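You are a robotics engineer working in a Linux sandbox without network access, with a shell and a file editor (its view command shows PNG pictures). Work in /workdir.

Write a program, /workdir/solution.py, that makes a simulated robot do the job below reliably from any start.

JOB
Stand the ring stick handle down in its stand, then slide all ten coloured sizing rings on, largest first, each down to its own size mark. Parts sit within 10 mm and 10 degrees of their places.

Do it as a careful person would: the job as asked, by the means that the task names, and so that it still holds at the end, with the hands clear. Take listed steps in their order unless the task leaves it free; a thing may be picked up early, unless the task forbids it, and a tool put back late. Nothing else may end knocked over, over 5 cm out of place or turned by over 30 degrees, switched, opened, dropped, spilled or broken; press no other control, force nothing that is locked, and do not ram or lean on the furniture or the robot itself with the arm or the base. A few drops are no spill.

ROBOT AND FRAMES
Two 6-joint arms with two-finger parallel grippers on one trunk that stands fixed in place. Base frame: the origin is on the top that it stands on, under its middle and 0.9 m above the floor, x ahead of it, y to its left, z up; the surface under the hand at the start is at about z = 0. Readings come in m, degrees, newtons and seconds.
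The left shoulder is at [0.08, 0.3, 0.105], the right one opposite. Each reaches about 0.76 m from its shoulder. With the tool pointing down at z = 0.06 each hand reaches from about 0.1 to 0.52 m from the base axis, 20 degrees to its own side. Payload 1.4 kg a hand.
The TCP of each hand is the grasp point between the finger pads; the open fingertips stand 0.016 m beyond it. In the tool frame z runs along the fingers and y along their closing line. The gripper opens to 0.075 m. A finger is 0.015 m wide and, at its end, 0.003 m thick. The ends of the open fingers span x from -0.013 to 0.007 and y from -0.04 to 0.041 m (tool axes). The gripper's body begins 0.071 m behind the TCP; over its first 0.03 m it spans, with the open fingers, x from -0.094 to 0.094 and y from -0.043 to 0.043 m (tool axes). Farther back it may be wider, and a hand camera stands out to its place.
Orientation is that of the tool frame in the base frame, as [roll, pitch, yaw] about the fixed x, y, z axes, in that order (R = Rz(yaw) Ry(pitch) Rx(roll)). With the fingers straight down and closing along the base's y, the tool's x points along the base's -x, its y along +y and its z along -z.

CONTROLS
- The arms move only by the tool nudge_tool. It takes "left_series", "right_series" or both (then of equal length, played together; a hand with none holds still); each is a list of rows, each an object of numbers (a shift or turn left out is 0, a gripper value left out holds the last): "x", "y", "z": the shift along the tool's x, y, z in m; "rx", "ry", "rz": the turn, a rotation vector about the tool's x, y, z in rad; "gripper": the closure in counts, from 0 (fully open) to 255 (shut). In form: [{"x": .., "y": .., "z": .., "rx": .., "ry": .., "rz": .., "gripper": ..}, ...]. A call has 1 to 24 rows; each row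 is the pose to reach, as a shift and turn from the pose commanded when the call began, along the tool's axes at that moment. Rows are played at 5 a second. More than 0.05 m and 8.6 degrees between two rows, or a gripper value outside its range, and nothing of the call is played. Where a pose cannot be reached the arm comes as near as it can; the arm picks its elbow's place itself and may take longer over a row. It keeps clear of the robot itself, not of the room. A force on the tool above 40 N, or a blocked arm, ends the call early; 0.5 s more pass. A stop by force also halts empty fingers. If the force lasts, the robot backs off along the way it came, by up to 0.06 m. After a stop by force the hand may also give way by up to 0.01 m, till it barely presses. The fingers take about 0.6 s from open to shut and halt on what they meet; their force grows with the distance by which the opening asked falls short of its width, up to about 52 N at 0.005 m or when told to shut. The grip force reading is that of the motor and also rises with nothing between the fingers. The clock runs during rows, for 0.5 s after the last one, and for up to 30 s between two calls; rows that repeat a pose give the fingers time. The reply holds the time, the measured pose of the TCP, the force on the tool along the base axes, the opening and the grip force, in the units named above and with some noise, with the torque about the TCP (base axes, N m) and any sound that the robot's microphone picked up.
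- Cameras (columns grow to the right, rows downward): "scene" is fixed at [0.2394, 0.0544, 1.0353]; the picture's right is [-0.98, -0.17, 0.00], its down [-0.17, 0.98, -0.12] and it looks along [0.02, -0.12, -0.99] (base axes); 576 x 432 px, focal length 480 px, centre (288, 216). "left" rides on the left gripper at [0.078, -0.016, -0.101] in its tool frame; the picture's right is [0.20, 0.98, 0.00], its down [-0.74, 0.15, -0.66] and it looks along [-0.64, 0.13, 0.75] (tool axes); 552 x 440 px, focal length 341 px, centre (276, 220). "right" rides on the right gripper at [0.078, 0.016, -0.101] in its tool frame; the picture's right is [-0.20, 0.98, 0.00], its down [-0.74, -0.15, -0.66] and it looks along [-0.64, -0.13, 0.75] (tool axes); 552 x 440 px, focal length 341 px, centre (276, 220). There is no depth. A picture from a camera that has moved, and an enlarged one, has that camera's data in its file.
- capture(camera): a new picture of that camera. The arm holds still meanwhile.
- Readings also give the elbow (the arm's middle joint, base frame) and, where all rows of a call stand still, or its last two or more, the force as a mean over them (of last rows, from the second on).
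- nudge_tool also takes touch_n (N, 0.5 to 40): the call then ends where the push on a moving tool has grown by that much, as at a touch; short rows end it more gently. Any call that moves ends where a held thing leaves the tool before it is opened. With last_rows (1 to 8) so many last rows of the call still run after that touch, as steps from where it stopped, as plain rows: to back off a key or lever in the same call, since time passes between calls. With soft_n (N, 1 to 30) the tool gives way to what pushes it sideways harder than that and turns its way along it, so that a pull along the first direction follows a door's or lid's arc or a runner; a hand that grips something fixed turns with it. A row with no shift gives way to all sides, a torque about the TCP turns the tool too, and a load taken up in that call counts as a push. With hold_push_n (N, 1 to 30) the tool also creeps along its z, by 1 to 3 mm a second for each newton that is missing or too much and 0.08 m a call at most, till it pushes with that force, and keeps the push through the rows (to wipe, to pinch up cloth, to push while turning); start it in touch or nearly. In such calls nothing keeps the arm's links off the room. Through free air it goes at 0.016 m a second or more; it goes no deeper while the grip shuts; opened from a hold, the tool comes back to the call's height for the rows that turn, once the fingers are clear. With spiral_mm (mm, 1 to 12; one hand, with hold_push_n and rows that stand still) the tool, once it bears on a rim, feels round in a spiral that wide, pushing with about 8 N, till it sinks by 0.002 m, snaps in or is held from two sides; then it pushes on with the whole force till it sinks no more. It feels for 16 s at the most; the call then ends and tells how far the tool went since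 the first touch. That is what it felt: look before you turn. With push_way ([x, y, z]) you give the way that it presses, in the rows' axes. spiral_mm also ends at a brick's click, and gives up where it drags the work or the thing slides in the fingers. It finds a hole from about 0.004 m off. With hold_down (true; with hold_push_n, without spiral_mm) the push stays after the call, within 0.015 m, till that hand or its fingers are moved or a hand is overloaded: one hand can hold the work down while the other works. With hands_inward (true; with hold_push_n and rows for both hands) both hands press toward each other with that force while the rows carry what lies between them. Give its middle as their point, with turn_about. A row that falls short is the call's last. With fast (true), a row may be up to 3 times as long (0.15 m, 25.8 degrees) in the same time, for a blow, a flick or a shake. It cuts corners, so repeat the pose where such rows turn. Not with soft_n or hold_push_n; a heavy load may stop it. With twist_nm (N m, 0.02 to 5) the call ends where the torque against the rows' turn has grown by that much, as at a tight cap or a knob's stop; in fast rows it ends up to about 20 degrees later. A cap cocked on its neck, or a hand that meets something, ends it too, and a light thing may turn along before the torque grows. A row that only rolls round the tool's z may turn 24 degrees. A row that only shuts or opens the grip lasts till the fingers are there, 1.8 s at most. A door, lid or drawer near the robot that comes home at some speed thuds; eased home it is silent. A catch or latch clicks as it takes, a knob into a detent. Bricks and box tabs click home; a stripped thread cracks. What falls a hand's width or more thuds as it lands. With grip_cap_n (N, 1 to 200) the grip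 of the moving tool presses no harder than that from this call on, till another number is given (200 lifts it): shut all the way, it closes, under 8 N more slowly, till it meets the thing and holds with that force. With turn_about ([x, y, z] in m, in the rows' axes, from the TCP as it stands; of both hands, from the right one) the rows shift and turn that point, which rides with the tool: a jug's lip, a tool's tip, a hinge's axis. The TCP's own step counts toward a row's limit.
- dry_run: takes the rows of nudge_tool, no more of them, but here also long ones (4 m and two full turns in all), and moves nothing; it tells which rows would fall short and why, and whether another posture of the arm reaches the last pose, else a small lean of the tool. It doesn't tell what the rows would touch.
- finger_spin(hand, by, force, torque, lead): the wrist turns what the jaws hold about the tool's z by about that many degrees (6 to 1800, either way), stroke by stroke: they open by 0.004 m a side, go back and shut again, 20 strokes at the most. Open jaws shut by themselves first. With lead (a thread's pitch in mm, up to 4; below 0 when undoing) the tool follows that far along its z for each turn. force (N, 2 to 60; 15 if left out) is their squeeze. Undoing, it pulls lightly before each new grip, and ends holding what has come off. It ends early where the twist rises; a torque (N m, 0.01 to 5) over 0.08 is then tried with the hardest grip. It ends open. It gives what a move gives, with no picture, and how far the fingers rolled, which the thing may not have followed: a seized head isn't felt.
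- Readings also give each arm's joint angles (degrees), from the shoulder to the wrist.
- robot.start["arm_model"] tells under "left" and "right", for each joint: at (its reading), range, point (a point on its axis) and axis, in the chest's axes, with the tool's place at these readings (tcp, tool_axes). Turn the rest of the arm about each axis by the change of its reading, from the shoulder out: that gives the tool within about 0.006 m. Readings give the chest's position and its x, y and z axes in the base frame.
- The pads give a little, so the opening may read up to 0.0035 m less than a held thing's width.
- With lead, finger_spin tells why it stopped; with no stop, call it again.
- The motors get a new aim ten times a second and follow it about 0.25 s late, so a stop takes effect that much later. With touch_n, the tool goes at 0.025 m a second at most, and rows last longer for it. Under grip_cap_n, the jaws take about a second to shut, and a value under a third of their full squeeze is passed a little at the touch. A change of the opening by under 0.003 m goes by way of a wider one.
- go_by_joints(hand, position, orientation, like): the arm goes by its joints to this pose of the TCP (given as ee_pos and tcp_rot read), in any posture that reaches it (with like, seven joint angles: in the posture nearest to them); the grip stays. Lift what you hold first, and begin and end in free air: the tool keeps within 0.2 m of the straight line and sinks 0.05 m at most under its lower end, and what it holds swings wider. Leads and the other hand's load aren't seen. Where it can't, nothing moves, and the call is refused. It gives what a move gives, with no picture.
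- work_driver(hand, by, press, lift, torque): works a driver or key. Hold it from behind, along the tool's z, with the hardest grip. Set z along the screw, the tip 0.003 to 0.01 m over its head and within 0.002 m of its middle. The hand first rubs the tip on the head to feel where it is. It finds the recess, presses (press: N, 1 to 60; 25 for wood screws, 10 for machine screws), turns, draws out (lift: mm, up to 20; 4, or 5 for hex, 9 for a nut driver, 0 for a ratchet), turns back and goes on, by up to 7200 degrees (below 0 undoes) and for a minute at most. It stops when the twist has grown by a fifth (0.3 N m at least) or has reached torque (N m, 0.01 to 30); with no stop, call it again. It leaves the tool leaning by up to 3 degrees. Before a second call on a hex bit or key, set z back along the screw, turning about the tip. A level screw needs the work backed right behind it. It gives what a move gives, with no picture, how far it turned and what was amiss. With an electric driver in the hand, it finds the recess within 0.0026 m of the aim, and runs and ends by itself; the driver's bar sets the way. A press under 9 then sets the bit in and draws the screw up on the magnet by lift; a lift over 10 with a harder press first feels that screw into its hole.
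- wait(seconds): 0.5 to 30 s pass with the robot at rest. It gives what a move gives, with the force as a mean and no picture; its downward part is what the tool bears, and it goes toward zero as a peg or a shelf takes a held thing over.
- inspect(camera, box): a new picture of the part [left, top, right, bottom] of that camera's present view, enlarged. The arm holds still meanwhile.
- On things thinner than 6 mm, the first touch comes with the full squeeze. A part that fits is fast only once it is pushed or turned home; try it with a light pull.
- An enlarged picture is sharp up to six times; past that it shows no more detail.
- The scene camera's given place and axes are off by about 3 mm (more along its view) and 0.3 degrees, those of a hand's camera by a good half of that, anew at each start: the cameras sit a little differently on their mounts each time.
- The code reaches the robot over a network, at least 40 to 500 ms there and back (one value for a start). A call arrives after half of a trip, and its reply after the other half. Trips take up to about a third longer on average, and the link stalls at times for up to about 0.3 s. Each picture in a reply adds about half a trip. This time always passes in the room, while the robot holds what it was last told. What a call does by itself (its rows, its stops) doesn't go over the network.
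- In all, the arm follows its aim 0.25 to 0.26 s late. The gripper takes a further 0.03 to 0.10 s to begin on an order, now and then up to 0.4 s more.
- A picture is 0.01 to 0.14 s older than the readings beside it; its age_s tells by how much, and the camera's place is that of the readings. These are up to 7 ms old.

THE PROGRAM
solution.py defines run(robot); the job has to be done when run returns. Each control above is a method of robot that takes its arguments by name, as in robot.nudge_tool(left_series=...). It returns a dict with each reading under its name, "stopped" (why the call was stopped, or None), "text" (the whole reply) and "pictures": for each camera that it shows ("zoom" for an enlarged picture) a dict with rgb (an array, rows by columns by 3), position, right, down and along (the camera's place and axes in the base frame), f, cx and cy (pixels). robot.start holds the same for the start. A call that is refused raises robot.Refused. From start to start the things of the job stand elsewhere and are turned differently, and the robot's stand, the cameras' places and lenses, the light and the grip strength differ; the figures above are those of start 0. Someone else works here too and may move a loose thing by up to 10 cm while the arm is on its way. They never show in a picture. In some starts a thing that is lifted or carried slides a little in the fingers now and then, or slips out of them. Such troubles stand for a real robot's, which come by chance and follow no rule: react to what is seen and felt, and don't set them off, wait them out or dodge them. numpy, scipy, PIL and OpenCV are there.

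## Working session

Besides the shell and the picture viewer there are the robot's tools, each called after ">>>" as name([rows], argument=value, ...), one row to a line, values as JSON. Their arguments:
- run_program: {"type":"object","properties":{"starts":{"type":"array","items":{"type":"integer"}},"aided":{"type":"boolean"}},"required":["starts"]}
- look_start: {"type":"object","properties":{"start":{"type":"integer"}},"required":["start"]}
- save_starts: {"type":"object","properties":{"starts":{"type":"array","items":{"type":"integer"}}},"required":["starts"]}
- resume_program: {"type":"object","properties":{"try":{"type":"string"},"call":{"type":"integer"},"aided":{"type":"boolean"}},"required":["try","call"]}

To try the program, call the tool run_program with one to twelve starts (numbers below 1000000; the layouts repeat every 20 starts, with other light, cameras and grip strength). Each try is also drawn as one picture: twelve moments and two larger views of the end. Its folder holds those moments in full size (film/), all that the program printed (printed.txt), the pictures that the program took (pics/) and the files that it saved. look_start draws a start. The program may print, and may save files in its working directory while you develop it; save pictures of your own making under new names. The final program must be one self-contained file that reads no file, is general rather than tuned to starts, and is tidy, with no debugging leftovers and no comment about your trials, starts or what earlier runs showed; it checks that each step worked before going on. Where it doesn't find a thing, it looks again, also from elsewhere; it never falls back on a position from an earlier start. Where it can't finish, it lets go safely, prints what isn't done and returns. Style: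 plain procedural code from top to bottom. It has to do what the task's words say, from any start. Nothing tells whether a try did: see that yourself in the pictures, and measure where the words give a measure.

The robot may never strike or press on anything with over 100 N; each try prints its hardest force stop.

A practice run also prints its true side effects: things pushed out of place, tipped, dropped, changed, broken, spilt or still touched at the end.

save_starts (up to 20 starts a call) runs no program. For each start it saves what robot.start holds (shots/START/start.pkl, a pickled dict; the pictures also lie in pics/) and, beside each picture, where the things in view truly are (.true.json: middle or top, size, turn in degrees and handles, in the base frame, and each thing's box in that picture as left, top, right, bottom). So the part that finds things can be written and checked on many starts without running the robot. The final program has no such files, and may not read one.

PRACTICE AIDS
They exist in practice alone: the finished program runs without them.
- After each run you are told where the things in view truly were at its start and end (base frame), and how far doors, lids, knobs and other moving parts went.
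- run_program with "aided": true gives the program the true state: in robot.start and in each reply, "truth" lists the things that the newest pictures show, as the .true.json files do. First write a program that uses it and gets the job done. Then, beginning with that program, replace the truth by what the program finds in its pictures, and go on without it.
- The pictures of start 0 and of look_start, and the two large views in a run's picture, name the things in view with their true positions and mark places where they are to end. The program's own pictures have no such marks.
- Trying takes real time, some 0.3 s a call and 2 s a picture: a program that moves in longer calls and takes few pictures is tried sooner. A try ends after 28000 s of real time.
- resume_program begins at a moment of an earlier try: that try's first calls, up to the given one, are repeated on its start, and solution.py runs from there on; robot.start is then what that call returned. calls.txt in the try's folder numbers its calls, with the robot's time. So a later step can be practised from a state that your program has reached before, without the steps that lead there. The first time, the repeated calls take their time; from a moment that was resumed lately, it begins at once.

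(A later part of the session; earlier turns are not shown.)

```bash
cd /workdir; cat src/p3_motion.py src/p4_look.py
```

```text
# ---------------------------------------------------------------- moving

def take_readings(job, reply):
    """Note both arms' readings; the finer one of the TCP makes up for the rounding of the joints'."""
    for arm in job.arms:
        plain = make_arm(arm.hand, arm.side)
        reading = np.array(reply[arm.hand + "_joint angles"], float)[[0, 1, 3, 4, 5, 6]]
        rest = reply[arm.hand + "_ee_pos"] - forward(plain, reading)[0]
        reading += np.clip(np.linalg.pinv(levers(plain, reading, np.zeros(3))) @ rest, -0.06, 0.06)
        arm.slack = np.clip(arm.slack + arm.reading - reading, -PLAY, PLAY)
        arm.reading, arm.width = reading, reply[arm.hand + "_width"]


def anchor(job, arm):
    """Command the pose that the arm is in, so that the rows to come start from a known one."""
    arm.command = arm.reading
    tcp, axes = forward(make_arm(arm.hand, arm.side), arm.reading)
    with warnings.catch_warnings():
        warnings.simplefilter("ignore")
        orientation = Rotation.from_matrix(axes).as_euler("xyz", degrees=True)
    try:
        take_readings(job, job.robot.go_by_joints(hand=arm.hand, position=tcp.tolist(), orientation=orientation.tolist(),
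                                                  like=np.insert(arm.reading, 2, 0).tolist()))
    except job.robot.Refused as refusal:
        print(f"The {arm.hand} arm goes on from its readings: {refusal}")


def play(job, arm, commands, pace=1.0):
    """Lead the motors through these angles; returns why the move was stopped, or None."""
    poses = [forward(arm, arm.command)]
    for start, end in zip([arm.command, *commands], commands):
        for count in range(1, 400):
            steps = [forward(arm, q) for q in np.linspace(start, end, count + 1)]
            if all(np.linalg.norm(a[0] - b[0]) < 0.045 * pace
                   and np.trace(a[1].T @ b[1]) > 1 + 2 * np.cos(0.14 * pace) for a, b in zip(steps, steps[1:])):
                break
        poses += steps[1:]
    arm.command = commands[-1]
    for part in np.array_split(np.arange(1, len(poses)), (len(poses) + 22) // 24):
        origin, frame = poses[part[0] - 1]
        rows = [[*(tcp - origin) @ frame, *Rotation.from_matrix(frame.T @ axes).as_rotvec()]
                for tcp, axes in poses[part[0]:part[-1] + 1]]
        series = [dict(zip(("x", "y", "z", "rx", "ry", "rz"), map(float, row))) for row in rows]
        reply = job.robot.nudge_tool(**{arm.hand + "_series": series})
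        take_readings(job, reply)
        if reply["stopped"]:
            break
    if reply["stopped"] or abs(arm.reading - arm.command).max() > 12:
        anchor(job, arm)
        return reply["stopped"] or "the arm did not follow"
    return None


def command_for(arm, q):
    return q - arm.offsets - arm.flex * weight_torque(arm, q) - SOFTNESS * weight_torque(arm, q, own=0.0)


def follow(job, arm, path, pace=1.0, free=True):
    """Take the joints along a path, leading each by as much as its friction holds it back.

    A move through free air also shows how well that lead fits. Returns whether the move ran to its end.
    """
    start = angles(arm)
    stretch = [start, *path][-2] - path[-1]
    easing = [path[-1] + stretch * left / abs(stretch).max() for left in (6, 3.5, 2, 1, 0.4)
              if left < 0.8 * abs(stretch).max()]
    commands, last, way = [], start, np.zeros(6)
    for q in [*path[:-1], *easing, path[-1]]:
        moving = abs(q - last) > 0.08
        way, last = np.where(moving, np.sign(q - last), way), np.where(moving, q, last)
        lead = way * (PLAY + friction(arm, q)) + np.sum(arm.trim * [1 - way, 1 + way], 0) / 2
        commands.append(command_for(arm, q) + lead)
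    at_rest = command_for(arm, path[-1]) + arm.trim.mean(0)
    arm.urge = np.zeros((2, 6))
    if play(job, arm, commands + [commands[-1]] * 3 + [at_rest], pace):
        return False
    if free: FR.append((arm.hand,start,path[-1],angles(arm),way,commands[-1]-arm.reading,weight_torque(arm,path[-1]),weight_torque(arm,path[-1],0)))  # DEBUG
    if free:
        short = 0.3 * (path[-1] - angles(arm)) * (abs(path[-1] - start) > 0.5)
        arm.trim = np.clip(arm.trim + np.array([way < 0, way > 0]) * short, -0.7, 0.7)
    return True


def relax(job, arm):
    """Stop pressing on what the tool touches."""
    play(job, arm, [arm.reading] * 2)


def set_fingers(job, arm, width, force=200):
    row = {"gripper": float(np.clip(255 * (1 - width / OPENING), 0, 255))}
    take_readings(job, job.robot.nudge_tool(**{arm.hand + "_series": [row] * 4}, grip_cap_n=force))


def straight(arm, q, tcp, axes, step=0.01):
    """Joint angles along the straight line from a posture to a pose, or None where it leaves the arm's reach."""
    start, first = forward(arm, q)
    swing = Rotation.from_matrix(axes @ first.T).as_rotvec()
    count = int(max(np.linalg.norm(tcp - start), 0.15 * np.linalg.norm(swing)) / step) + 1
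    path = [inverse(arm, start + share * (tcp - start), turn(share * swing) @ first)
            for share in np.linspace(0, 1, count + 1)[1:]]
    return path if min(map(joint_margin, path)) > 0 else None


def tool_point(arm, q, point):
    tcp, axes = forward(arm, q)
    return tcp + axes @ point


def levers(arm, q, point):
    """How far a point of the tool moves for a degree of each joint; one column for each joint."""
    return 10 * np.column_stack([tool_point(arm, q + 0.1 * step, point) - tool_point(arm, q, point)
                                 for step in np.eye(6)])


def swung(arm, q, point, height, joint):
    """The posture in which a point of the tool has come to a height by the turn of one joint alone."""
    q = q.copy()
    for _ in range(3):
        q[joint] += (height - tool_point(arm, q, point)[2]) / levers(arm, q, point)[2, joint]
    return q


def tap(job, arm, change):
    """Move joints by parts of a degree, with a push too short to let them run on; learn how hard it must be."""
    change = np.clip(change, -0.7, 0.7) * (abs(change) > 0.05)
    before, way, ways = arm.reading, np.sign(change), np.array([change < 0, change > 0])
    at_rest = before - SOFTNESS * weight_torque(arm, angles(arm), own=0.0) + arm.trim.mean(0)
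    push = 1.3 * way * friction(arm, before) + 2.5 * change + np.sum(arm.urge * ways, 0)
    play(job, arm, [at_rest, at_rest + push, at_rest])
    moved = arm.reading - before
    print('         tap',change.round(2),push.round(2),moved.round(2))  # DEBUG
    arm.urge = np.clip(arm.urge + ways * (1.5 * (change - moved) + 0.2 * way * (moved * way < 0.04)), -2.5, 2.5)


def line_up(job, arm, point, target, joint, tolerance):
    """Trim the posture till a swing of one joint will land a point of the tool on the target.

    Joints with friction start and stop at odd moments, so only one of them makes the last stretch.
    Returns by how much the swing would have missed before.
    """
    misses = []
    for _ in range(10):
        landed = swung(arm, angles(arm), point, target[2], joint)
        miss = target - tool_point(arm, landed, point)
        misses.append(np.linalg.norm(miss))
        if misses[-1] < tolerance:
            break
        far = misses[-1] > 0.003
        ease = np.array([1, 1, 1, 0.3, 0.3, 0.1] if far else [0.15, 0, 0, 1, 1, 0.7])
        ease[joint] = 30
        change = ease * (np.linalg.pinv(levers(arm, landed, point) * ease) @ miss)
        if far:
            follow(job, arm, [angles(arm) + change / max(abs(change).max() / 6, 1)])
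        else:
            tap(job, arm, change * (np.arange(6) != joint))
    print('      line_up',np.round(np.array(misses)*1e3,1))  # DEBUG
    return misses[0]


def other_arm(job, arm):
    return job.arms[arm.hand == "left"]


def clearance(job, arm, q, stick=True):
    """The arm's least distance from the tall things about it, and its least height over the bench."""
    centres, radii = arm_balls(arm, q)
    other = other_arm(job, arm)
    posts = [(np.zeros(3), UP, 0.045), (*links(other, other.reading)[:2], 0.06)]
    posts += [(each.root - 0.1 * UP, each.root, 0.055) for each in job.arms]
    if job.stand is not None:
        foot = job.stand - STAND_TOP * UP
        posts += [(foot, foot + 0.045 * UP, 0.025), (foot - 0.03 * UP, foot - 0.02 * UP, 0.055)]
    if job.tip is not None and stick:
        posts.append((job.stand, job.tip - 0.01 * UP, 0.014))
    others, sizes = arm_balls(other, other.reading)
    gaps = [gap_to_segment(centres, start, end) - radius for start, end, radius in posts]
    gaps.append((np.linalg.norm(centres[:, None] - others, axis=2) - sizes).min(1) - 0.02)
    return (np.min(gaps, 0) - radii).min(), (centres[:, 2] - radii).min()


def route(job, arm, start, goal):
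    """Postures that lead from one to another clear of everything, or None."""
    need = np.min([clearance(job, arm, start), clearance(job, arm, goal), (0.035, 0.055)], 0) - 0.004

    def free(a, b):
        between = np.linspace(a, b, int(abs(b - a).max() / 3) + 3)[1:-1]
        return all(joint_margin(q) > 0 and (clearance(job, arm, q) >= need).all() for q in job.chance.permutation(between))

    options = [[goal]]
    for tucked in ([-25, 110, 70], [-25, 95, 80], [-42, 112, 80], [-15, 55, 85]):
        first, last = (np.concatenate([end[:1], tucked, end[4:]]) for end in (start, goal))
        options += [[first, goal], [last, goal], [(first + last) / 2, goal], [first, last, goal]]
    for spread in np.linspace(5, 40, 150):
        options.append([*(np.linspace(start, goal, 4)[1:3] + job.chance.normal(0, spread, 6)), goal])
    for path in sorted(options, key=lambda p: np.linalg.norm(np.diff([start, *p], axis=0), axis=1).sum()):
        if all(joint_margin(q) > 3 for q in path[:-1]) and all(free(a, b) for a, b in zip([start, *path], path)):
            return path
    return None


def travel(job, arm, goal, pace=1.0):
    """Take the arm to a posture through free air; returns whether it got there."""
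    path = route(job, arm, angles(arm), goal)
    return path is not None and follow(job, arm, path, pace) and abs(angles(arm) - goal).max() < 5


# ---------------------------------------------------------------- looking

def zoom_box(pic, point, size):
    """The part of a camera's view that shows a thing of this size round a point."""
    whole = np.array(pic["rgb"].shape[1::-1], float)
    part = whole * np.clip(size * pic["f"] / max((point - pic["position"]) @ pic["along"], 0.05) / whole[1], 1 / 6, 1)
    corner = np.clip(project(pic, point) - part / 2, 0, whole - part)
    return [int(round(edge)) for edge in (*corner, *(corner + part))]


def hand_view(job, arm, q):
    return dict(job.robot.start["pictures"][arm.hand], **camera_pose(arm, q))


def look(job, arm, point=None, size=None):
    """A picture of a hand's camera with its calibrated place, enlarged round a point if one is given."""
    if point is None:
        pic = job.robot.capture(camera=arm.hand)["pictures"][arm.hand]
    else:
        box = zoom_box(hand_view(job, arm, angles(arm)), point, size)
        pic = job.robot.inspect(camera=arm.hand, box=box)["pictures"]["zoom"]
    return dict(balanced(pic, 1.0), **camera_pose(arm, angles(arm)))


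def from_above(job, point, size):
    """An enlarged picture of the scene camera round a point."""
    box = zoom_box(dict(job.robot.start["pictures"]["scene"], **scene_pose(job, job.scene_error)), point, size)
    return evened(dict(job.robot.inspect(camera="scene", box=box)["pictures"]["zoom"], **scene_pose(job, job.scene_error)))


def watch(job, worker, postures, point):
    """Bring the idle hand's camera to where it sees a point from the side, clear of the working arm's postures."""
    arm, before = other_arm(job, worker), worker.reading
    centres, radii = arm_balls(worker, postures[0])
    beside = np.linalg.norm(centres - point, axis=1) > 0.06
    own_way = unit((point - camera_pose(worker, postures[0])["position"])[:2])
    options = []
    for q in job.chance.uniform([-40, -50, 30, -30, 50, -20], [110, 40, 150, 82, 130, 20], (6000, 6)):
        pic = hand_view(job, arm, q)
        way = point - pic["position"]
        if in_view(pic, point, 55) and project(pic, point)[1] < 0.6 * pic["cy"] and joint_margin(q) > 8:
            options.append((max(np.linalg.norm(way), 0.25) + 0.7 * abs(unit(way)[2] + 0.2)
                            + 0.5 * (unit(way[:2]) @ own_way) ** 2, q, pic["position"]))
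    for _, q, eye in sorted(options, key=lambda option: option[0]):
        room = []
        for worker.reading in postures:
            room.append(min(clearance(job, arm, q)))
        worker.reading = before
        in_sight = (gap_to_segment(centres, eye, point) - radii)[beside].min() > 0.005
        if min(room) > 0.06 and in_sight and travel(job, arm, q):
            return True
    return False


def scene_pose(job, error):
    """The scene camera's place after a shift and a turn of the one that it is said to have."""
    given = job.robot.start["pictures"]["scene"]
    pose = {name: turn(np.radians(error[3:])) @ given[name] for name in ("right", "down", "along")}
    return dict(pose, position=given["position"] + error[:3])


def overview(job):
    """The whole bench from above, put together from enlarged pictures with their exposures evened out."""
    whole = job.robot.capture(camera="scene")["pictures"]["scene"]
    height, width = whole["rgb"].shape[:2]
    rows = []
    for top in range(0, height, height // 4):
        rows.append([])
        for left in range(0, width, width // 4):
            box = [left, top, left + width // 4, top + height // 4]
            tile = job.robot.inspect(camera="scene", box=box)["pictures"]["zoom"]["rgb"].astype(np.float32)
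            small = cv2.resize(tile, None, fx=0.25, fy=0.25, interpolation=cv2.INTER_AREA)
            rows[-1].append(tile * np.median((whole["rgb"][top:box[3], left:box[2]] + 1.0) / (small + 1)))
    return evened(dict(scene_pose(job, job.scene_error), rgb=np.vstack([np.hstack(row) for row in rows]),
                       f=4 * whole["f"], cx=4 * whole["cx"], cy=4 * whole["cy"]))


# ---------------------------------------------------------------- calibration

# How far each unknown may be off. An arm: six joint zeros, the give of five gears, the place and the tilt
# of its foot and the aim of its camera. The scene camera: its place and its aim.
ARM_DOUBT = np.array([0.7, 1, 1.5, 3, 2, 3, 0.04, 0.08, 0.15, 0.5, 0.7, 0.03, 0.03, 0.03, 0.5, 1, 0.2, 0.2, 0.2])
SCENE_DOUBT = np.array([0.003, 0.003, 0.006, 0.3, 0.3, 0.3])


def adjusted(arm, error):
    """A copy of the arm with these errors allowed for; its camera swings about the pads that it sees."""
    zeros, flex, shift, tilt, aim = np.split(error, [6, 11, 14, 16])
    arm, aim = copy(arm), turn(np.radians(aim))
    arm.offsets, arm.flex = arm.offsets + zeros, arm.flex + [0, *flex]
    arm.root, arm.base = arm.root + shift, turn(np.radians([*tilt, 0])) @ arm.base
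    arm.lens, arm.mount = aim @ arm.lens, PAD_CORNER + aim @ (arm.mount - PAD_CORNER)
    return arm


def drift_at_home(arm):
    """How far the tool lies from where it is read in the middle of its range, where the readings are best."""
    true = forward(arm, HOME + arm.offsets + arm.flex * weight_torque(arm, HOME))[0]
    return true - forward(make_arm(arm.hand, arm.side), HOME)[0]


def pad_corner_ray(pics, corner):
    """The sight line to the end of a finger pad, from pictures of it before different backgrounds."""
    red = cv2.GaussianBlur(np.max([pic["rgb"][..., 0] for pic in pics], 0), (0, 0), 1)
    labels = cv2.connectedComponents(np.uint8(red < np.percentile(red, [3, 60]).mean()))[1]
    on_finger = labels[-1][labels[-1] > 0]
    pixels = np.argwhere(labels == np.bincount(on_finger, minlength=1).argmax())[:, ::-1]
    inward = unit(project(pics[0], PAD_CORNER) - project(pics[0], corner))
    onward = np.sign(corner[1]) * np.array([-inward[1], inward[0]])
    return ray(pics[0], pixels[np.argsort(pixels @ (inward + 0.8 * onward))[-5:]].mean(0))


def find_mount(job, arm):
    """Find where the camera sits on the hand: where its sight lines to both open pads meet."""
    corners = [PAD_CORNER + [0, side * OPENING / 2, 0] for side in (-1, 1)]
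    on_tool = dict(zip(("right", "down", "along"), arm.lens.T), position=arm.mount)
    boxes = [zoom_box(dict(job.robot.start["pictures"][arm.hand], **on_tool), corner, 0.03) for corner in corners]
    pics = [], []
    for bearing in (-40, -20, 0, 20):
        travel(job, arm, np.array([bearing, -15, 95, 82, 90, 0.0]))
        for box, taken in zip(boxes, pics):
            pic = job.robot.inspect(camera=arm.hand, box=box)["pictures"]["zoom"]
            taken.append(dict(balanced(pic, 1.0), **on_tool))
    flat = [np.eye(3) - np.outer(way, way) for way in map(pad_corner_ray, pics, corners)]
    mount = np.linalg.solve(sum(flat), sum(m @ corner for m, corner in zip(flat, corners)))
    print('mount',mount,flat[0]@(mount-corners[0]))  # DEBUG
    if np.linalg.norm(mount - arm.mount) < 0.012:
        arm.mount = mount


def landmarks(job, above):
    """The rings and the boards' labels as the scene camera shows them, for the hands' cameras to find."""
    marks = [SimpleNamespace(name=name, point=point, patch=None) for name, point in job.rings.items()]
    for point in (label for board in job.boards for label in board.labels):
        patch = top_view(above, box_around(point - 0.00025, 0.02), BOARD_TOP, 0.0005)[0][:80, :80]
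        marks.append(SimpleNamespace(name=None, point=point, patch=cv2.resize(patch, (40, 40), interpolation=cv2.INTER_AREA)))
    return marks


def well_seen(pic, points):
    distance = np.linalg.norm(points - pic["position"], axis=-1)
    return in_view(pic, points, 10) & (distance < 0.65) & (pic["position"][2] > 0.42 * distance)


def telling_postures(job, arm, marks, count):
    """Postures from which the landmarks tell the most about the arm's errors."""
    points = np.array([mark.point for mark in marks])
    nudged = [adjusted(arm, error) for error in np.diag(ARM_DOUBT / 100)]
    options = []
    for q in job.chance.uniform([-35, -30, 30, 10, 50, -80], [80, 50, 120, 82, 130, 80], (4000, 6)):
        pic = hand_view(job, arm, q)
        seen = points[well_seen(pic, points) & (project(pic, points)[:, 1] < 0.95 * pic["cy"])]
        if len(options) < 150 and len(seen) >= 4 and min(clearance(job, arm, q)) > 0.08:
            pixels = [project(hand_view(job, a, q + a.offsets + a.flex * weight_torque(arm, q)), seen).ravel()
                      for a in [arm, *nudged]]
            slopes = 100 * (np.array(pixels[1:]) - pixels[0])
            options.append((q, slopes @ slopes.T))
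    known, chosen = np.eye(len(ARM_DOUBT)), []
    while options and len(chosen) < count:
        q, told = options.pop(np.argmax([np.linalg.slogdet(known + told)[1] for _, told in options]))
        known, chosen = known + told, chosen + [q]
    return sorted(chosen, key=lambda q: q[5])


def sightings(pic, marks, reach):
    """Indices of the landmarks found within so many pixels of their expected places, and their pixels."""
    found = []
    for index, mark in enumerate(marks):
        if not well_seen(pic, mark.point):
            continue
        if mark.name is None:
            span = 1.2 * reach / pic["f"] * np.linalg.norm(mark.point - pic["position"])
            pixel, score = match_label(pic, mark.patch, mark.point, round(span, 3))
            sure = score > 0.75
        else:
            pixel, score = match_ring(pic, mark.name, mark.point, reach)
            sure = score > 0.3 and (mark.name in HUES or reach < 10)
        if sure:
            found.append((index, *pixel))
    found = np.reshape(found, (-1, 3))
    return found[:, 0].astype(int), found[:, 1:]


def fit_errors(job, above, marks, views):
    """The errors of both arms and of the scene camera that make all pictures agree."""
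    doubt = np.concatenate([ARM_DOUBT, ARM_DOUBT, SCENE_DOUBT])
    points = np.array([mark.point for mark in marks])
    from_above = project(above, points)

    def unpack(unknowns):
        left, right, scene = np.split(unknowns * doubt, [len(ARM_DOUBT), 2 * len(ARM_DOUBT)])
        pic = dict(above, **scene_pose(job, job.scene_error + scene))
        rays = ray(pic, from_above)
        places = pic["position"] + rays * (points[:, 2:] - pic["position"][2]) / rays[:, 2:]
        arms = [adjusted(view.arm, left if view.arm.hand == "left" else right) for view in views]
        pics = [dict(view.pic, **camera_pose(arm, angles(arm))) for view, arm in zip(views, arms)]
        return (left, right, scene), places, pics

    def misfit(unknowns, found, scatter):
        errors, places, pics = unpack(unknowns)
        drifts = [drift_at_home(adjusted(arm, error)) / 0.004 for arm, error in zip(job.arms, errors)]
        off = np.concatenate([(project(pic, places[which]) - pixels).ravel()
                              for pic, (which, pixels) in zip(pics, found)])
        return np.concatenate([off / scatter / (1 + (off / scatter) ** 2) ** 0.25, unknowns, *drifts])

    unknowns = np.zeros(len(doubt))
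    for reach, scatter in ((50, 4), (20, 1), (8, 0.5)):
        _, places, pics = unpack(unknowns)
        for mark, place in zip(marks, places):
            mark.point = place
        found = [sightings(pic, marks, reach) for pic in pics]
        unknowns = least_squares(misfit, unknowns, args=(found, scatter), max_nfev=12).x
    errors, places, pics = unpack(unknowns)
    if len(sys.argv)>1 and 'runs' in sys.argv[1]: [print(v.arm.hand[0],v.arm.reading.round(),' '.join('%s(%.1f,%.1f)'%((marks[i].name or 'L')[:2],*(p-project(pic,places[i]))) for i,p in zip(w,px))) for v,pic,(w,px) in zip(views,pics,found)]  # DEBUG
    agreeing = [(np.linalg.norm(project(pic, places[which]) - pixels, axis=1) < 1.5).sum()
                for pic, (which, pixels) in zip(pics, found)]
    return errors, np.array(agreeing)


def calibrate(job, above):
    marks, views = landmarks(job, above), []
    for arm in job.arms:
        find_mount(job, arm)
        for q in telling_postures(job, arm, marks, 14):
            if travel(job, arm, q):
                views.append(SimpleNamespace(arm=copy(arm), pic=look(job, arm)))
        travel(job, arm, PARKED)
    pickle.dump((job.arms,job.robot.start,dict(above,rgb=None),marks,[(v.arm,dict(v.pic,rgb=np.uint8(v.pic['rgb']*255+.5))) for v in views],dict(TRUTH)),open('cal.pk','wb'))  # DEBUG
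    errors, agreeing = fit_errors(job, above, marks, views)
    for arm, error in zip(job.arms, errors):
        vars(arm).update(vars(adjusted(arm, error)))
    job.scene_error = job.scene_error + errors[2]
    return errors, agreeing
```

```bash
cd /workdir; cat src/p5_stick.py src/p7_job.py dbg.py ed.py build.sh
```

```text
# ---------------------------------------------------------------- the stick

def hold_point(axes, height):
    """The point between the pads that is this high over the ground on which the leaning fingers stand."""
    steep = ramp(-axes[2, 0], 0.35, 0.0)
    return PAD_CORNER * [1 - steep, 1, 1] + height * axes[2]


def touch_down(job, arm, point, height):
    """Lower the hand from the shoulder till the fingertips stand on the ground; returns how high the point is."""
    follow(job, arm, [swung(arm, angles(arm), point, height - 0.004, SHOULDER)], 0.3, free=False)
    relax(job, arm)
    return tool_point(arm, angles(arm), point)[2]


def onto(start, end):
    """The least turn that takes one direction into another."""
    return Rotation.align_vectors(end, start)[0].as_matrix()


def stick_grasps(job, tip, axis):
    """Ways to take the lying stick at its balance point, with the camera over its tip or over its handle."""
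    grasps = []
    for arm in job.arms:
        for about, tilt in ((0, 15), (0, 25), (0, 32), (0, 38), (180, 0), (180, 15)):
            axes = leaning(np.degrees(np.arctan2(axis[1], axis[0])) + about, tilt)
            point = tip + STICK_BALANCE * axis
            hold = hold_point(axes, point[2])
            q = inverse(arm, point - axes @ hold, axes)
            if joint_margin(q) > 3 and clearance(job, arm, q)[0] > 0:
                grasps.append(SimpleNamespace(arm=arm, q=q, hold=hold, way=axis @ axes, tilt=tilt, hole=job.stand))
    return grasps


def upright_posture(job, grasp, axes, height):
    """The posture, with the tool turned about so, that has the handle's end this high over the stand's hole.

    The loaded wrist bends a little, so its camera sees the hole aside; the stick is leant to make up for that.
    """
    up = unit(job.stand + 0.16 * UP - grasp.hole)
    axes = onto(axes @ grasp.way, -up) @ axes
    return inverse(grasp.arm, grasp.hole + height * up - axes @ handle_end(grasp), axes)


def handle_end(grasp):
    return grasp.hold + (STICK_LENGTH - STICK_BALANCE) * grasp.way


def plan_stick(job, tip, axis):
    """The grasp and the tool's axes over the stand that leave the joints the most room, or None."""
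    plans = []
    for grasp in stick_grasps(job, tip, axis):
        for heading in range(0, 360, 5):
            axes = rot("z", heading) @ onto(grasp.way, -UP)
            postures = [upright_posture(job, grasp, axes, height) for height in (0.035, -0.055)]
            room = min(map(joint_margin, [grasp.q, *postures]))
            if room > 2 and clearance(job, grasp.arm, postures[1])[0] > 0.005:
                plans.append((room - 0.7 * max(grasp.tilt - 32, 0), grasp, axes))
    return max(plans, key=lambda plan: plan[0])[1:] if plans else None


def take_stick(job, grasp, tip, axis):
    arm, point, collar = grasp.arm, tip + STICK_BALANCE * axis, tip + COLLAR * axis
    if not travel(job, arm, swung(arm, grasp.q, grasp.hold, 0.05, SHOULDER)):
        return False
    pic = look(job, arm, collar, 0.08)
    pixel, score = match_collar(pic, collar, axis, 0.008)
    seen = on_plane(pic, pixel, collar, UP)
    keep(job,'collar',pic,stick=(tip,axis));print('   collar',score,seen-collar)  # DEBUG
    if score < 0.4:
        return False
    line_up(job, arm, grasp.hold, point + 0.7 * (seen - collar), SHOULDER, 0.0015)
    z=touch_down(job, arm, grasp.hold, point[2]);print('   touch',z-point[2])  # DEBUG
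    set_fingers(job, arm, 0)
    if arm.width < 0.015:
        return False
    grasp.way = axis @ forward(arm, angles(arm))[1]
    arm.weight = STICK_WEIGHT
    arm.load = np.array([[*(grasp.hold + (from_tip - STICK_BALANCE) * grasp.way), 0.014]
                         for from_tip in np.linspace(0.01, 0.278, 13)])
    return follow(job, arm, [swung(arm, angles(arm), grasp.hold, 0.1, SHOULDER)], 0.4) and arm.width > 0.015


def sight_handle(job, grasp, reach):
    """Look along the held stick for where it lies in the hand and where the stand's hole is."""
    arm = grasp.arm
    tcp, axes = forward(arm, angles(arm))
    end, way = tcp + axes @ handle_end(grasp), axes @ grasp.way
    collar = end - (STICK_LENGTH - COLLAR) * way
    pic = look(job, arm, end, 0.09)
    (at_collar, collar_score), (at_end, end_score), (at_hole, hole_score) = (
        match_collar(pic, collar, way, reach), match_rim(pic, end, way, HANDLE_RADIUS, reach, True),
        match_rim(pic, grasp.hole, UP, HOLE_RADIUS, min(reach, 0.008), False))
    keep(job,'handle',pic,end=end,way=way);print('   handle %.2f %.2f %.2f'%(collar_score,end_score,hole_score),(on_plane(pic,at_collar,collar,way)-collar)*1e3,(on_plane(pic,at_end,end,way)-end)*1e3,(on_plane(pic,at_hole,job.stand,UP)-job.stand)*1e3,TRUTH.get('ring stick',{}).get('foot_top_z'),end[2])  # DEBUG
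    if min(collar_score, end_score, hole_score) < 0.3:
        return False
    end = on_plane(pic, at_end, end, way)
    grasp.way = unit(end - on_plane(pic, at_collar, collar, way)) @ axes
    grasp.hold = (end - tcp) @ axes - (STICK_LENGTH - STICK_BALANCE) * grasp.way
    grasp.hole = on_plane(pic, at_hole, grasp.hole, UP)
    return True


def lower_into_stand(job, grasp, axes):
    """Set the handle into the hole; where it meets the rim instead, lift it, look and aim again."""
    arm = grasp.arm
    for attempt in range(6):
        follow(job, arm, [upright_posture(job, grasp, axes, 0.024)], 0.3)
        sight_handle(job, grasp, 0.012)
        follow(job, arm, [upright_posture(job, grasp, axes, 0.014)], 0.3)
        for _ in range(3):
            sight_handle(job, grasp, 0.003)
            if line_up(job, arm, handle_end(grasp), grasp.hole, SHOULDER, 0.0004) < 0.001:
                break
        follow(job, arm, [swung(arm, angles(arm), handle_end(grasp), STAND_TOP - 0.01, SHOULDER)], 0.08, free=False)
        print('   entry0',tool_point(arm, angles(arm), handle_end(grasp))-grasp.hole)  # DEBUG
        follow(job, arm, [upright_posture(job, grasp, forward(arm, angles(arm))[1], -0.018)], 0.08, free=False)
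        print('   entry',tool_point(arm, angles(arm), handle_end(grasp))-grasp.hole)  # DEBUG
        if tool_point(arm, angles(arm), handle_end(grasp))[2] < STAND_TOP - 0.011:
            follow(job, arm, [upright_posture(job, grasp, axes, -depth) for depth in (0.03, 0.045, 0.06)], 0.15, free=False)
            print('   down',tool_point(arm, angles(arm), handle_end(grasp))-grasp.hole)  # DEBUG
            return True
    return False


def let_go(job, arm, width):
    arm.weight, arm.load = 0.0, np.zeros((0, 4))
    relax(job, arm)
    set_fingers(job, arm, width)


def back_away(job, arm, distance):
    """Draw the open hand level away from the stick."""
    tcp, axes = forward(arm, angles(arm))
    back = -unit(axes[:, 2] * [1, 1, 0])
    for share in (1, 0.75, 0.5, 0.3):
        path = straight(arm, angles(arm), tcp + share * distance * back, axes)
        if path is not None:
            return follow(job, arm, path, 0.5)
    return False


def stand_stick(job, tip, axis):
    for arm in job.arms:
        set_fingers(job, arm, 0.042)
    grasp, axes = plan_stick(job, tip, axis)
    arm = grasp.arm
    if not take_stick(job, grasp, tip, axis):
        return False
    if not travel(job, arm, upright_posture(job, grasp, axes, 0.035), 0.6) or not lower_into_stand(job, grasp, axes):
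        return False
    let_go(job, arm, 0.055)
    back_away(job, arm, 0.07)
    job.tip = job.stand + 0.24 * UP
    return travel(job, arm, PARKED)


# ---------------------------------------------------------------- the job

def park(job):
    """Take both arms out of the scene camera's view."""
    for arm in job.arms * 2:
        if abs(angles(arm) - PARKED).max() > 5:
            travel(job, arm, PARKED)
    return all(abs(angles(arm) - PARKED).max() < 5 for arm in job.arms)


def survey(job, above):
    """Note where everything lies in a picture of the whole bench."""
    job.boards = find_boards(above)
    job.rings = {name: resting_place(above, job.boards, top)
                 for name, (top, score) in find_rings(above, BENCH, job.loose).items() if score > 0.25}
    job.stand = find_stand(above, BENCH)[0]
    known = [(ring, ring + UP, 0.02) for ring in job.rings.values()] + [(job.stand, job.stand - UP, 0.07)]
    if job.tip is None:
        tip, axis, score = find_lying_stick(above, BENCH)
        job.stick = tip, axis
        known.append((tip, tip + STICK_LENGTH * axis, 0.028))
    else:
        known.append((job.stand * [1, 1, 0], at_height(above, job.tip, 0), 0.03))
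    job.clutter = cKDTree(find_clutter(above, job.boards, known))


def locate_tip(job):
    pic = from_above(job, job.tip, 0.08)
    tip, score = find_tip(pic, job.tip, 0.03)
    keep(job,'tipscene',pic,fit=tip);print('tip',round(score,2),(tip-job.tip)*1e3)  # DEBUG
    if score > 0.25:
        job.tip, job.stand = tip, tip - (TIP_HEIGHT - STAND_TOP) * UP
    return score > 0.25


def locate_ring(job, name):
    if name in job.rings:
        pic = from_above(job, job.rings[name], 0.22)
        top, score = find_rings(pic, box_around(job.rings[name], 0.04), [name])[name]
        print('ring',name,round(score,2),(resting_place(pic,job.boards,top)-job.rings[name])*1e3)  # DEBUG
        if score > 0.25:
            job.rings[name] = resting_place(pic, job.boards, top)
            return True
    survey(job, overview(job))
    return name in job.rings


def get_ready(robot):
    job = SimpleNamespace(robot=robot, arms=[make_arm("left", 1), make_arm("right", -1)], stand=None, tip=None,
                          loose=list(SIZES), scene_error=np.zeros(6), chance=np.random.default_rng(0))
    take_readings(job, robot.start)
    for arm in job.arms:
        anchor(job, arm)
    park(job)
    above = overview(job)
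    survey(job, above)
    print(calibrate(job, above)[1])
    survey(job, dict(above, **scene_pose(job, job.scene_error)))
    return job


def run(robot):
    job = get_ready(robot)
    if not stand_stick(job, *job.stick):
        return print("Not done: the stick is not in its stand, and no ring is on it.")
    while job.loose and place_ring(job, job.loose[0]):
        job.loose.pop(0)
        save(job)  # DEBUG
    if job.loose:
        print("Not done: these rings are not at their marks:", ", ".join(job.loose))

# ======== development only
import pickle,time,builtins,traceback
np.set_printoptions(precision=3,suppress=True,linewidth=200)
LOG=[];FR=[];TRUTH={};GRIP2=[3]
class Spy:
    def __init__(s,r,n=0):
        s._r=r;s.start=r.start;s.Refused=r.Refused;s.n=n;s.last=r.start;s.note(r.start)
    def note(s,r):
        for t in r.get('truth') or []: TRUTH[t['name']]=t
    def __getattr__(s,k):
        f=getattr(s._r,k)
        def g(**a):
            s.n+=1;r=f(**a);s.note(r)
            if 'left_width' in r: s.last=r
            if r.get('stopped'): print('   STOPPED',s.n,r['stopped'])
            for l in r.get('text','').splitlines():
                if 'sound' in l or 'heard' in l or 'thud' in l: print('   SOUND',s.n,l[:200])
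            return r
        return g
def keep(job,tag,pic=None,**k):
    if pic is not None:
        fn='k%03d_%s.png'%(len(LOG),tag);cv2.imwrite(fn,np.uint8(np.clip(pic['rgb'][...,::-1]*255+.5,0,255)));pic=dict(pic,rgb=None,file=fn)
    LOG.append(dict(tag=tag,pic=pic,n=job.robot.n,arms=[copy(a) for a in job.arms],truth=dict(TRUTH),stand=job.stand,tip=job.tip,**k))
def save(job): pickle.dump(dict(vars(job),robot={'pictures':{k:dict(p,rgb=p['rgb']*0) for k,p in job.robot.start['pictures'].items()}}),open('job%d.pk'%job.robot.n,'wb'))
def dump(): pickle.dump(FR,open('fr.pk','wb'));pickle.dump(LOG,open('log.pkl','wb'))
def tru(n): return np.array(TRUTH[n if 'stick' in n else n+' sizing ring']['centre'])
def rel(n): return '%s/%s'%(((tru(n)-tru('ring stick')-.145*UP)*1e3).round(),TRUTH[n+' sizing ring'].get('tilt')) if TRUTH else ''
def print(*a,**k):
    with open('out.txt','a') as f: builtins.print(*a,file=f,**k)
real_run=run
def run(robot):
    try: real_run(Spy(robot))
    except Exception: builtins.print(''.join(traceback.format_exc().splitlines(True)[-9:]))
    print('cpu',time.process_time());dump()
import re,glob
def _f(test):
    fs=[f for f in sorted(glob.glob('/workdir/src/p*.py')) if test(open(f).read())];assert len(fs)==1,fs;return fs[0]
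def sub(a,b):
    try: f=_f(lambda s:a in s)
    except AssertionError: print('NOT FOUND/AMBIGUOUS',a);raise
    s=open(f).read();open(f,'w').write(s.replace(a,b))
def func(name,new):
    pat=r'^def %s\(.*?\n\n\n(?=\S|\Z)'%name;f=_f(lambda s:re.search(pat,s,re.S|re.M));s=open(f).read();m=re.search(pat,s,re.S|re.M)
    open(f,'w').write(s[:m.start()]+(new.strip('\n')+'\n\n\n' if new else '')+s[m.end():])
cd /workdir; cat src/p*.py > lib.py
```

```bash
cd /workdir; cat src/p6_rings.py
```

```text
# ---------------------------------------------------------------- the rings

PICK_TILT = 45
SLIDE_TILT = 65
HOVER = 0.013


def crowding(job, arm, q, name):
    """How deep the hand, with a margin, would reach into the low things on the bench other than this ring."""
    centres, radii = arm_balls(arm, q)
    low = centres[:, 2] - 1.4 * radii
    centres, radii, low = centres[low < 0.04] * [1, 1, 0], radii[low < 0.04], low[low < 0.04]
    things = [(beyond_boards(job.boards, centres), BOARD_TOP), (job.clutter.query(centres)[0], 0.04)]
    things += [(np.linalg.norm((centres - ring)[:, :2], axis=1) - outer_radius(other), ring[2] + RING_HALF)
               for other, ring in job.rings.items() if other != name]
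    return max(np.minimum(1.4 * radii - gaps, top - low).max(initial=0) for gaps, top in things)


def threading_posture(job, grip, tilt, depth):
    """The posture that has the held ring this far down the stick."""
    axes = leaning(bearing_from(grip.arm, job.tip), tilt)
    return inverse(grip.arm, job.tip - depth * UP - axes @ grip.hold, axes)


def threading_tilt(job, grip):
    """How far off level the held ring is at best over the stick's tip, and the hand's tilt for that."""
    tilts = [tilt for tilt in range(39, SLIDE_TILT, 2) if joint_margin(threading_posture(job, grip, tilt, -0.024)) > 4]
    return min([(angle_between(leaning(0, tilt) @ grip.axis, UP), tilt) for tilt in tilts], default=(90, None))


def bench_postures(job, grip, place):
    """The postures that have this grip's ring at a place on the bench, each with a cost."""
    arm, options = copy(grip.arm), []
    arm.width = grip.opening
    for aside in range(-90, 91, 10):
        axes = leaning(bearing_from(arm, place) + aside, grip.tilt)
        q = inverse(arm, place - axes @ grip.hold, axes)
        if joint_margin(q) > 3:
            postures = q, swung(arm, q, grip.hold, place[2] + 0.03, SHOULDER)
            room, gap = min(map(joint_margin, postures)), min(clearance(job, arm, each)[0] for each in postures)
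            if room > 3 and gap > 0.003:
                options.append((0.3 * abs(aside) + max(15 - room, 0) + 1000 * max(0.025 - gap, 0)
                                + 8000 * crowding(job, arm, q, grip.name), postures[1]))
    return options


def ring_plans(job, name, place):
    """Ways to take a ring, the best first: their cost, the grip and the posture over the ring.

    A hand that takes the ring with its fingers leaning forward can hold it level over the stick's tip.
    Any other grip only serves to move the ring to a better place.
    """
    plans = []
    for arm in job.arms:
        for tilt in (PICK_TILT, 40, 25, 10):
            axes = leaning(0, tilt)
            grip = SimpleNamespace(arm=arm, name=name, tilt=tilt, hold=hold_point(axes, RING_HALF), axis=axes[2],
                                   opening=2 * outer_radius(name) + 0.015)
            askew = threading_tilt(job, grip)[0]
            extra = 2.5 * askew if askew < 15 else 100
            plans += [(cost + extra, grip, q) for cost, q in bench_postures(job, grip, place)]
    return sorted(plans, key=lambda plan: plan[0])


def holding(grip):
    return abs(grip.arm.width + 0.001 - 2 * outer_radius(grip.name)) < 0.003


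def take_ring(job, grip):
    """From over a ring, check that it is still there, take it and lift it."""
    arm, name, place = grip.arm, grip.name, job.rings[grip.name]
    pic = look(job, arm, place, 0.06)
    axes = [UP]
    if 0.001 < place[2] - RING_HALF < BOARD_TOP - 0.0001:
        axes += [unit(UP + slope * way) for slope in (0.25, 0.5) for way in circle(UP, 12)]
    centre, axis, score = fit_outline(pic, partial(ring_lines, name=name), place, axes, 0.01)
    keep(job,'hover',pic,name=name,ring=place,fit=(centre,axis),hand=arm.hand);print('   hover',job.robot.n,round(score,2),(centre-place)*1e3,angle_between(axis,UP).round());paint_share(pic,name,centre,axis)  # DEBUG
    if score < 0.45:
        return False
    way = unit(centre - pic["position"])
    centre += way * np.clip((place - centre) @ way / 2, -0.002, 0.002)
    line_up(job, arm, grip.hold, centre, SHOULDER, 0.001)
    touch_down(job, arm, grip.hold, centre[2])
    tcp, tool = forward(arm, angles(arm))
    grip.axis = axis @ tool
    print('   touch',(centre-tcp-tool@grip.hold)@rot('z',np.degrees(np.arctan2(tool[1,2],tool[0,2])))*1e3)  # DEBUG
    set_fingers(job, arm, 0, 15)
    print('   width',arm.width,2*outer_radius(name))  # DEBUG
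    if not holding(grip):
        set_fingers(job, arm, grip.opening)
    arm.load = np.array([[*grip.hold, outer_radius(name)]])
    follow(job, arm, [swung(arm, angles(arm), grip.hold, place[2] + 0.03, SHOULDER)], 0.4)
    return holding(grip)


def sight_held_ring(pic, grip):
    """Find how the ring sits between the pads; returns its middle and axis, or None."""
    tcp, axes = forward(grip.arm, angles(grip.arm))
    leans = [axes @ rot("y", pitch) @ grip.axis for pitch in range(-30, 31, 3)]
    centre, axis, score = fit_outline(pic, partial(ring_lines, name=grip.name), tcp + axes @ grip.hold, leans, 0.006, 0.02)
    print('   held',round(score,2),((centre-tcp)@axes-grip.hold)*1e3,angle_between(axis,axes@grip.axis).round(1));paint_share(pic,grip.name,centre,axis)  # DEBUG
    if score < 0.4:
        return None
    grip.axis = axis @ axes
    return centre, axis


def sight_tip(job, grip, reach):
    """Measure the held ring against the stick's tip with both hands' cameras."""
    arm = grip.arm
    tcp, axes = forward(arm, angles(arm))
    own = look(job, arm, job.tip, 0.055)
    ring = sight_held_ring(own, grip)
    tip, _, tip_score = fit_outline(own, tip_lines, job.tip, [UP], reach, 0.01)
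    keep(job,'own',own,name=grip.name,hand=arm.hand,grip=copy(grip),ring=ring,fit=tip)  # DEBUG
    if ring is None or tip_score < 0.4:
        print('   tip score',tip_score)  # DEBUG
        return False
    side = look(job, other_arm(job, arm), tip, 0.055)
    ring_aside, _, ring_score = fit_outline(side, lambda *pose: ring_lines(*pose, grip.name)[:3], ring[0], ring[1:], 0.007, 0.01)
    tip_aside, _, side_score = fit_outline(side, tip_lines, tip + ring_aside - ring[0], [UP], 0.005, 0.01)
    keep(job,'side',side,name=grip.name,ring=(ring_aside,ring[1]),fit=tip_aside);d=crossing(own,ring[0],side,ring_aside)-crossing(own,tip,side,tip_aside);print('   sight',job.robot.n,np.round([tip_score,ring_score,side_score],2),(d*1e3).round(1),'own',((ring[0]-tip)*1e3).round(1),'true',rel(grip.name),'tip',((crossing(own,tip,side,tip_aside)-job.tip)*1e3).round(1))  # DEBUG
    if min(ring_score, side_score) < 0.38:
        return False
    grip.hold = (crossing(own, ring[0], side, ring_aside) - tcp) @ axes
    job.tip = crossing(own, tip, side, tip_aside)
    return True


def thread_ring(job, grip):
    """Bring the held ring over the stick's tip and a little way down it."""
    arm, play_room = grip.arm, inner_radius(grip.name) - TIP_RADIUS
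    askew, tilt = threading_tilt(job, grip)
    if askew > 18 or not travel(job, arm, threading_posture(job, grip, tilt, -0.02), 0.7):
        return False
    seen = False
    for attempt in range(5):
        askew, tilt = threading_tilt(job, grip)
        if askew > 22 or not holding(grip):
            break
        postures = [threading_posture(job, grip, tilt, depth) for depth in (-HOVER, 0.06, 0.12, 0.18)]
        if not seen and not watch(job, arm, postures, job.tip):
            break
        follow(job, arm, postures[:1], 0.3)
        for _ in range(4):
            seen = holding(grip) and sight_tip(job, grip, 0.004 if seen else 0.011)
            mouth = grip.hold - RING_HALF * grip.axis
            if not seen or line_up(job, arm, mouth, job.tip, ELBOW, 0.2 * play_room) < 0.35 * play_room:
                break
        if seen:
            follow(job, arm, [swung(arm, angles(arm), grip.hold, job.tip[2] - 0.009, ELBOW)], 0.08, free=False)
            print('   on',(tool_point(arm,angles(arm),grip.hold)-job.tip)*1e3)  # DEBUG
            if tool_point(arm, angles(arm), grip.hold)[2] < job.tip[2] - 0.003:
                return True
            follow(job, arm, [swung(arm, angles(arm), grip.hold, job.tip[2] + HOVER, ELBOW)], 0.2)
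    return False


def seat_tilt(name, tilt):
    """The hand's tilt at a ring's mark: far down, it has to lie flatter for the stick to pass its body."""
    return max(tilt, np.interp(mark_depth(name), (0.06, 0.095), (PICK_TILT, SLIDE_TILT)))


def slide_ring(job, grip):
    """Lead the ring down the stick with a light grip till it sits fast, then let go and draw back."""
    arm, mark = grip.arm, mark_depth(grip.name)
    tilt = angle_between(forward(arm, angles(arm))[1][:, 2], -UP)
    start = job.tip[2] - tool_point(arm, angles(arm), grip.hold)[2]
    set_fingers(job, arm, 0, GRIP2[0])
    depths = np.linspace(start, mark + 0.004, 16)[1:]
    tilts = np.interp(depths, (0.015, min(mark, 0.08)), (tilt, seat_tilt(grip.name, tilt)))
    follow(job, arm, [threading_posture(job, grip, *each) for each in zip(tilts, depths)], 0.25, free=False)
    keep(job,'low',look(job,arm,job.tip-mark*UP,.06),name=grip.name);print('   low',(tool_point(arm,angles(arm),grip.hold)-job.tip+mark*UP)*1e3,rel(grip.name),round(mark*1e3,1),arm.width,job.robot.last[arm.hand+'_force'])  # DEBUG
    let_go(job, arm, 0.05)
    back_away(job, arm, 0.05)


def height_over_mark(job, arm, name):
    """How far over its mark a ring sits on the stick, or None where this hand doesn't see it there."""
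    mark = job.tip - mark_depth(name) * UP
    pic = look(job, arm, mark + 0.02 * UP, 0.09)
    for lift in np.arange(0.003, 0.06, 0.008):
        centre, axis, score = fit_outline(pic, partial(worn_ring_lines, name=name), mark + lift * UP, [UP], 0.005)
        if lift<.004: keep(job,'seat',pic,name=name,fit=(centre,axis))  # DEBUG
        print('   seat',round(score,2),(centre-mark)*1e3,rel(name))  # DEBUG
        if score > 0.45 and paint_share(pic, name, centre, axis) > -1:
            return centre[2] - mark[2]
    return None


def free_spots(job, near):
    """Bare places on the bench that the scene camera sees, the nearest first."""
    spots = np.mgrid[0.2:0.52:0.03, -0.6:0.61:0.03, RING_HALF:1].reshape(3, -1).T
    room = [job.clutter.query(spots)[0], beyond_boards(job.boards, spots) + 0.01,
            np.linalg.norm(spots - job.stand, axis=1) - 0.08]
    room += [np.linalg.norm(spots - ring, axis=1) for ring in job.rings.values()]
    spots = spots[(np.min(room, 0) > 0.045) & in_view(job.robot.start["pictures"]["scene"], spots, 25)]
    return spots[np.argsort(np.linalg.norm(spots - near, axis=1))]


def set_ring_down(job, grip):
    """Lay the held ring flat on the bench, where a hand can take it well."""
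    arm, name = grip.arm, grip.name
    grip.tilt = np.clip(np.degrees(np.arctan2(-grip.axis[0], -grip.axis[2])), 0, PICK_TILT)
    spots = free_spots(job, job.rings.pop(name))
    for limit in (25, 60, np.inf):
        for spot in spots:
            cost, q = min(bench_postures(job, grip, spot), key=lambda option: option[0], default=(np.inf, None))
            if cost < limit and ring_plans(job, name, spot)[0][0] < limit and travel(job, arm, q, 0.7):
                job.rings[name] = spot
                print('   set down',spot,cost)  # DEBUG
                touch_down(job, arm, grip.hold, RING_HALF)
                let_go(job, arm, grip.opening)
                follow(job, arm, [q], 0.4)
                return


def place_ring(job, name):
    """Get one ring onto the stick and down to its mark."""
    for attempt in range(8):
        if not park(job) or not locate_tip(job) or not locate_ring(job, name):
            return False
        for cost, grip, q in ring_plans(job, name, job.rings[name])[:12]:
            print('==',name,attempt,job.robot.n,grip.arm.hand,grip.tilt,round(cost),q.round(),threading_tilt(job,grip))  # DEBUG
            set_fingers(job, grip.arm, grip.opening)
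            if travel(job, grip.arm, q):
                break
        else:
            return False
        if take_ring(job, grip) and thread_ring(job, grip):
            slide_ring(job, grip)
            height = height_over_mark(job, grip.arm, name)
            if height is not None:
                del job.rings[name]
                return height < 0.01
        elif holding(grip):
            set_ring_down(job, grip)
    return False
```

```bash
cd /workdir; sh build.sh; cat lib.py dbg.py > solution.py; python3 -c "import solution"
```

```text
(no output)
```

>>> run_program(starts=[3,26], aided=true)

```text
start 3: the program ran to its end; ended at 1309 s after 601 calls; force stops 0; side effects: none; picture: runs/018_start3/film.png
truly, at the start (base frame, m): ring stick stand middle [0.296, 0.023, 0.03], turned -167.0 degrees; ring stick middle [0.437, -0.136, 0.01], turned 90.0 degrees; black sizing ring middle [0.424, -0.024, 0.004], turned -4.0 degrees; blue sizing ring middle [0.269, 0.206, 0.004], turned 33.0 degrees; purple sizing ring middle [0.407, 0.054, 0.004], turned -176.0 degrees; green sizing ring middle [0.281, 0.126, 0.004], turned -23.0 degrees; white sizing ring middle [0.254, -0.082, 0.004], turned -146.0 degrees; orange sizing ring middle [0.497, -0.022, 0.004], turned -93.0 degrees; yellow sizing ring middle [0.209, -0.062, 0.01], turned 34.0 degrees; red sizing ring middle [0.35, -0.296, 0.004], turned -165.0 degrees; pink sizing ring middle [0.215, -0.387, 0.01], turned -104.0 degrees; brass wire spool middle [0.452, 0.27, 0.011], turned -90.0 degrees; wrapped bead ring middle [0.405, 0.387, 0.004], turned -90.0 degrees; wire tail middle [0.431, 0.378, 0.0], turned -90.0 degrees; brass wire middle [0.525, -0.28, 0.001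]; steel bench block middle [0.28, 0.4, 0.01], turned -82.0 degrees
truly, at the end (base frame, m): ring stick stand middle [0.292, 0.023, 0.03], turned -171.0 degrees; ring stick middle [0.292, 0.022, 0.157], turned -104.0 degrees; black sizing ring middle [0.293, 0.023, 0.18], turned 9.0 degrees; blue sizing ring middle [0.293, 0.023, 0.128], turned 19.0 degrees; purple sizing ring middle [0.292, 0.023, 0.222], turned 174.0 degrees; green sizing ring middle [0.292, 0.023, 0.153], turned -36.0 degrees; teal sizing ring middle [0.292, 0.022, 0.25], turned -139.0 degrees; white sizing ring middle [0.292, 0.023, 0.208], turned -126.0 degrees; yellow sizing ring middle [0.292, 0.022, 0.237], turned 37.0 degrees; red sizing ring middle [0.293, 0.022, 0.194], turned -111.0 degrees; pink sizing ring middle [0.292, 0.022, 0.167], turned 9.0 degrees; ring size board middle [0.176, 0.018, 0.003], turned -88.0 degrees; stone bead middle [0.457, 0.028, 0.003], turned -94.0 degrees; wire nippers handle middle [0.505, 0.176, 0.007], turned to 20.0 degrees (shut 20.0, open 0.0); wire nippers middle [0.525, 0.145, 0.007], turned -142.0 degrees; ring size board middle [0.214, -0.332, 0.003], turned -107.0 degrees
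truly, parts that move: chain-nose pliers handle turns from 34 (shut) to 0 (open) degrees: 34 at the start, 34 to 34 on the way, 34 at the end; green ring box lid turns from 0 (shut) to 95 (open) degrees: -0 at the start, -0 to -0 on the way, -0 at the end; wire nippers handle turns from 20 (shut) to 0 (open) degrees: 20 at the start, 20 to 20 on the way, 20 at the end

start 26: the program ran to its end; ended at 1113 s after 558 calls; force stops 0; side effects: none; picture: runs/018_start26/film.png
truly, at the start (base frame, m): ring stick stand middle [0.581, 0.204, 0.03], turned 172.0 degrees; ring stick middle [0.487, 0.064, 0.01], turned 90.0 degrees; black sizing ring middle [0.218, 0.094, 0.004], turned 50.0 degrees; blue sizing ring middle [0.344, 0.415, 0.004], turned -140.0 degrees; green sizing ring middle [0.396, 0.007, 0.004], turned 93.0 degrees; orange sizing ring middle [0.438, -0.002, 0.004], turned 89.0 degrees; red sizing ring middle [0.392, 0.113, 0.004], turned -144.0 degrees; pink sizing ring middle [0.313, 0.08, 0.004], turned 95.0 degrees; ring size board middle [0.226, 0.265, 0.003], turned -90.0 degrees; wire nippers handle middle [0.555, 0.376, 0.007], turned to 20.0 degrees (shut 20.0, open 0.0); wire nippers middle [0.575, 0.345, 0.007], turned -142.0 degrees; chain-nose pliers handle middle [0.584, -0.251, 0.005], turned to 34.0 degrees (shut 34.0, open 0.0); chain-nose pliers middle [0.585, -0.292, 0.005], turned -170.0 degrees; brass wire spool middle [0.502, 0.47, 0.011], turned -90.0 degrees; bench brush middle [0.341, -0.512, 0.008], turned 5.0 degrees; brass wire middle [0.575, -0.08, 0.001]
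truly, at the end (base frame, m): ring stick stand middle [0.581, 0.204, 0.03], turned 172.0 degrees; ring stick middle [0.581, 0.204, 0.157], turned -46.0 degrees; black sizing ring middle [0.581, 0.204, 0.18], turned 97.0 degrees; blue sizing ring middle [0.581, 0.204, 0.128], turned -177.0 degrees; purple sizing ring middle [0.581, 0.204, 0.22], turned 157.0 degrees; teal sizing ring middle [0.581, 0.204, 0.248], turned 37.0 degrees; white sizing ring middle [0.581, 0.204, 0.207], turned -53.0 degrees; orange sizing ring middle [0.581, 0.204, 0.139], turned 127.0 degrees; yellow sizing ring middle [0.581, 0.204, 0.235], turned -113.0 degrees; red sizing ring middle [0.581, 0.204, 0.197], turned -121.0 degrees; pink sizing ring middle [0.581, 0.204, 0.166], turned 127.0 degrees; wire nippers middle [0.575, 0.345, 0.007], turned -142.0 degrees; wire nippers handle middle [0.555, 0.376, 0.007], turned to 20.0 degrees (shut 20.0, open 0.0); brass wire spool middle [0.502, 0.47, 0.011], turned -90.0 degrees; chain-nose pliers handle middle [0.584, -0.251, 0.005], turned to 34.0 degrees (shut 34.0, open 0.0); ring size board middle [0.226, 0.265, 0.003], turned -90.0 degrees
truly, parts that move: wire nippers handle turns from 20 (shut) to 0 (open) degrees: 20 at the start, 20 to 20 on the way, 20 at the end; chain-nose pliers handle turns from 34 (shut) to 0 (open) degrees: 34 at the start, 34 to 34 on the way, 34 at the end; green ring box lid turns from 0 (shut) to 95 (open) degrees: -0 at the start, -0 to -0 on the way, -0 at the end
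```

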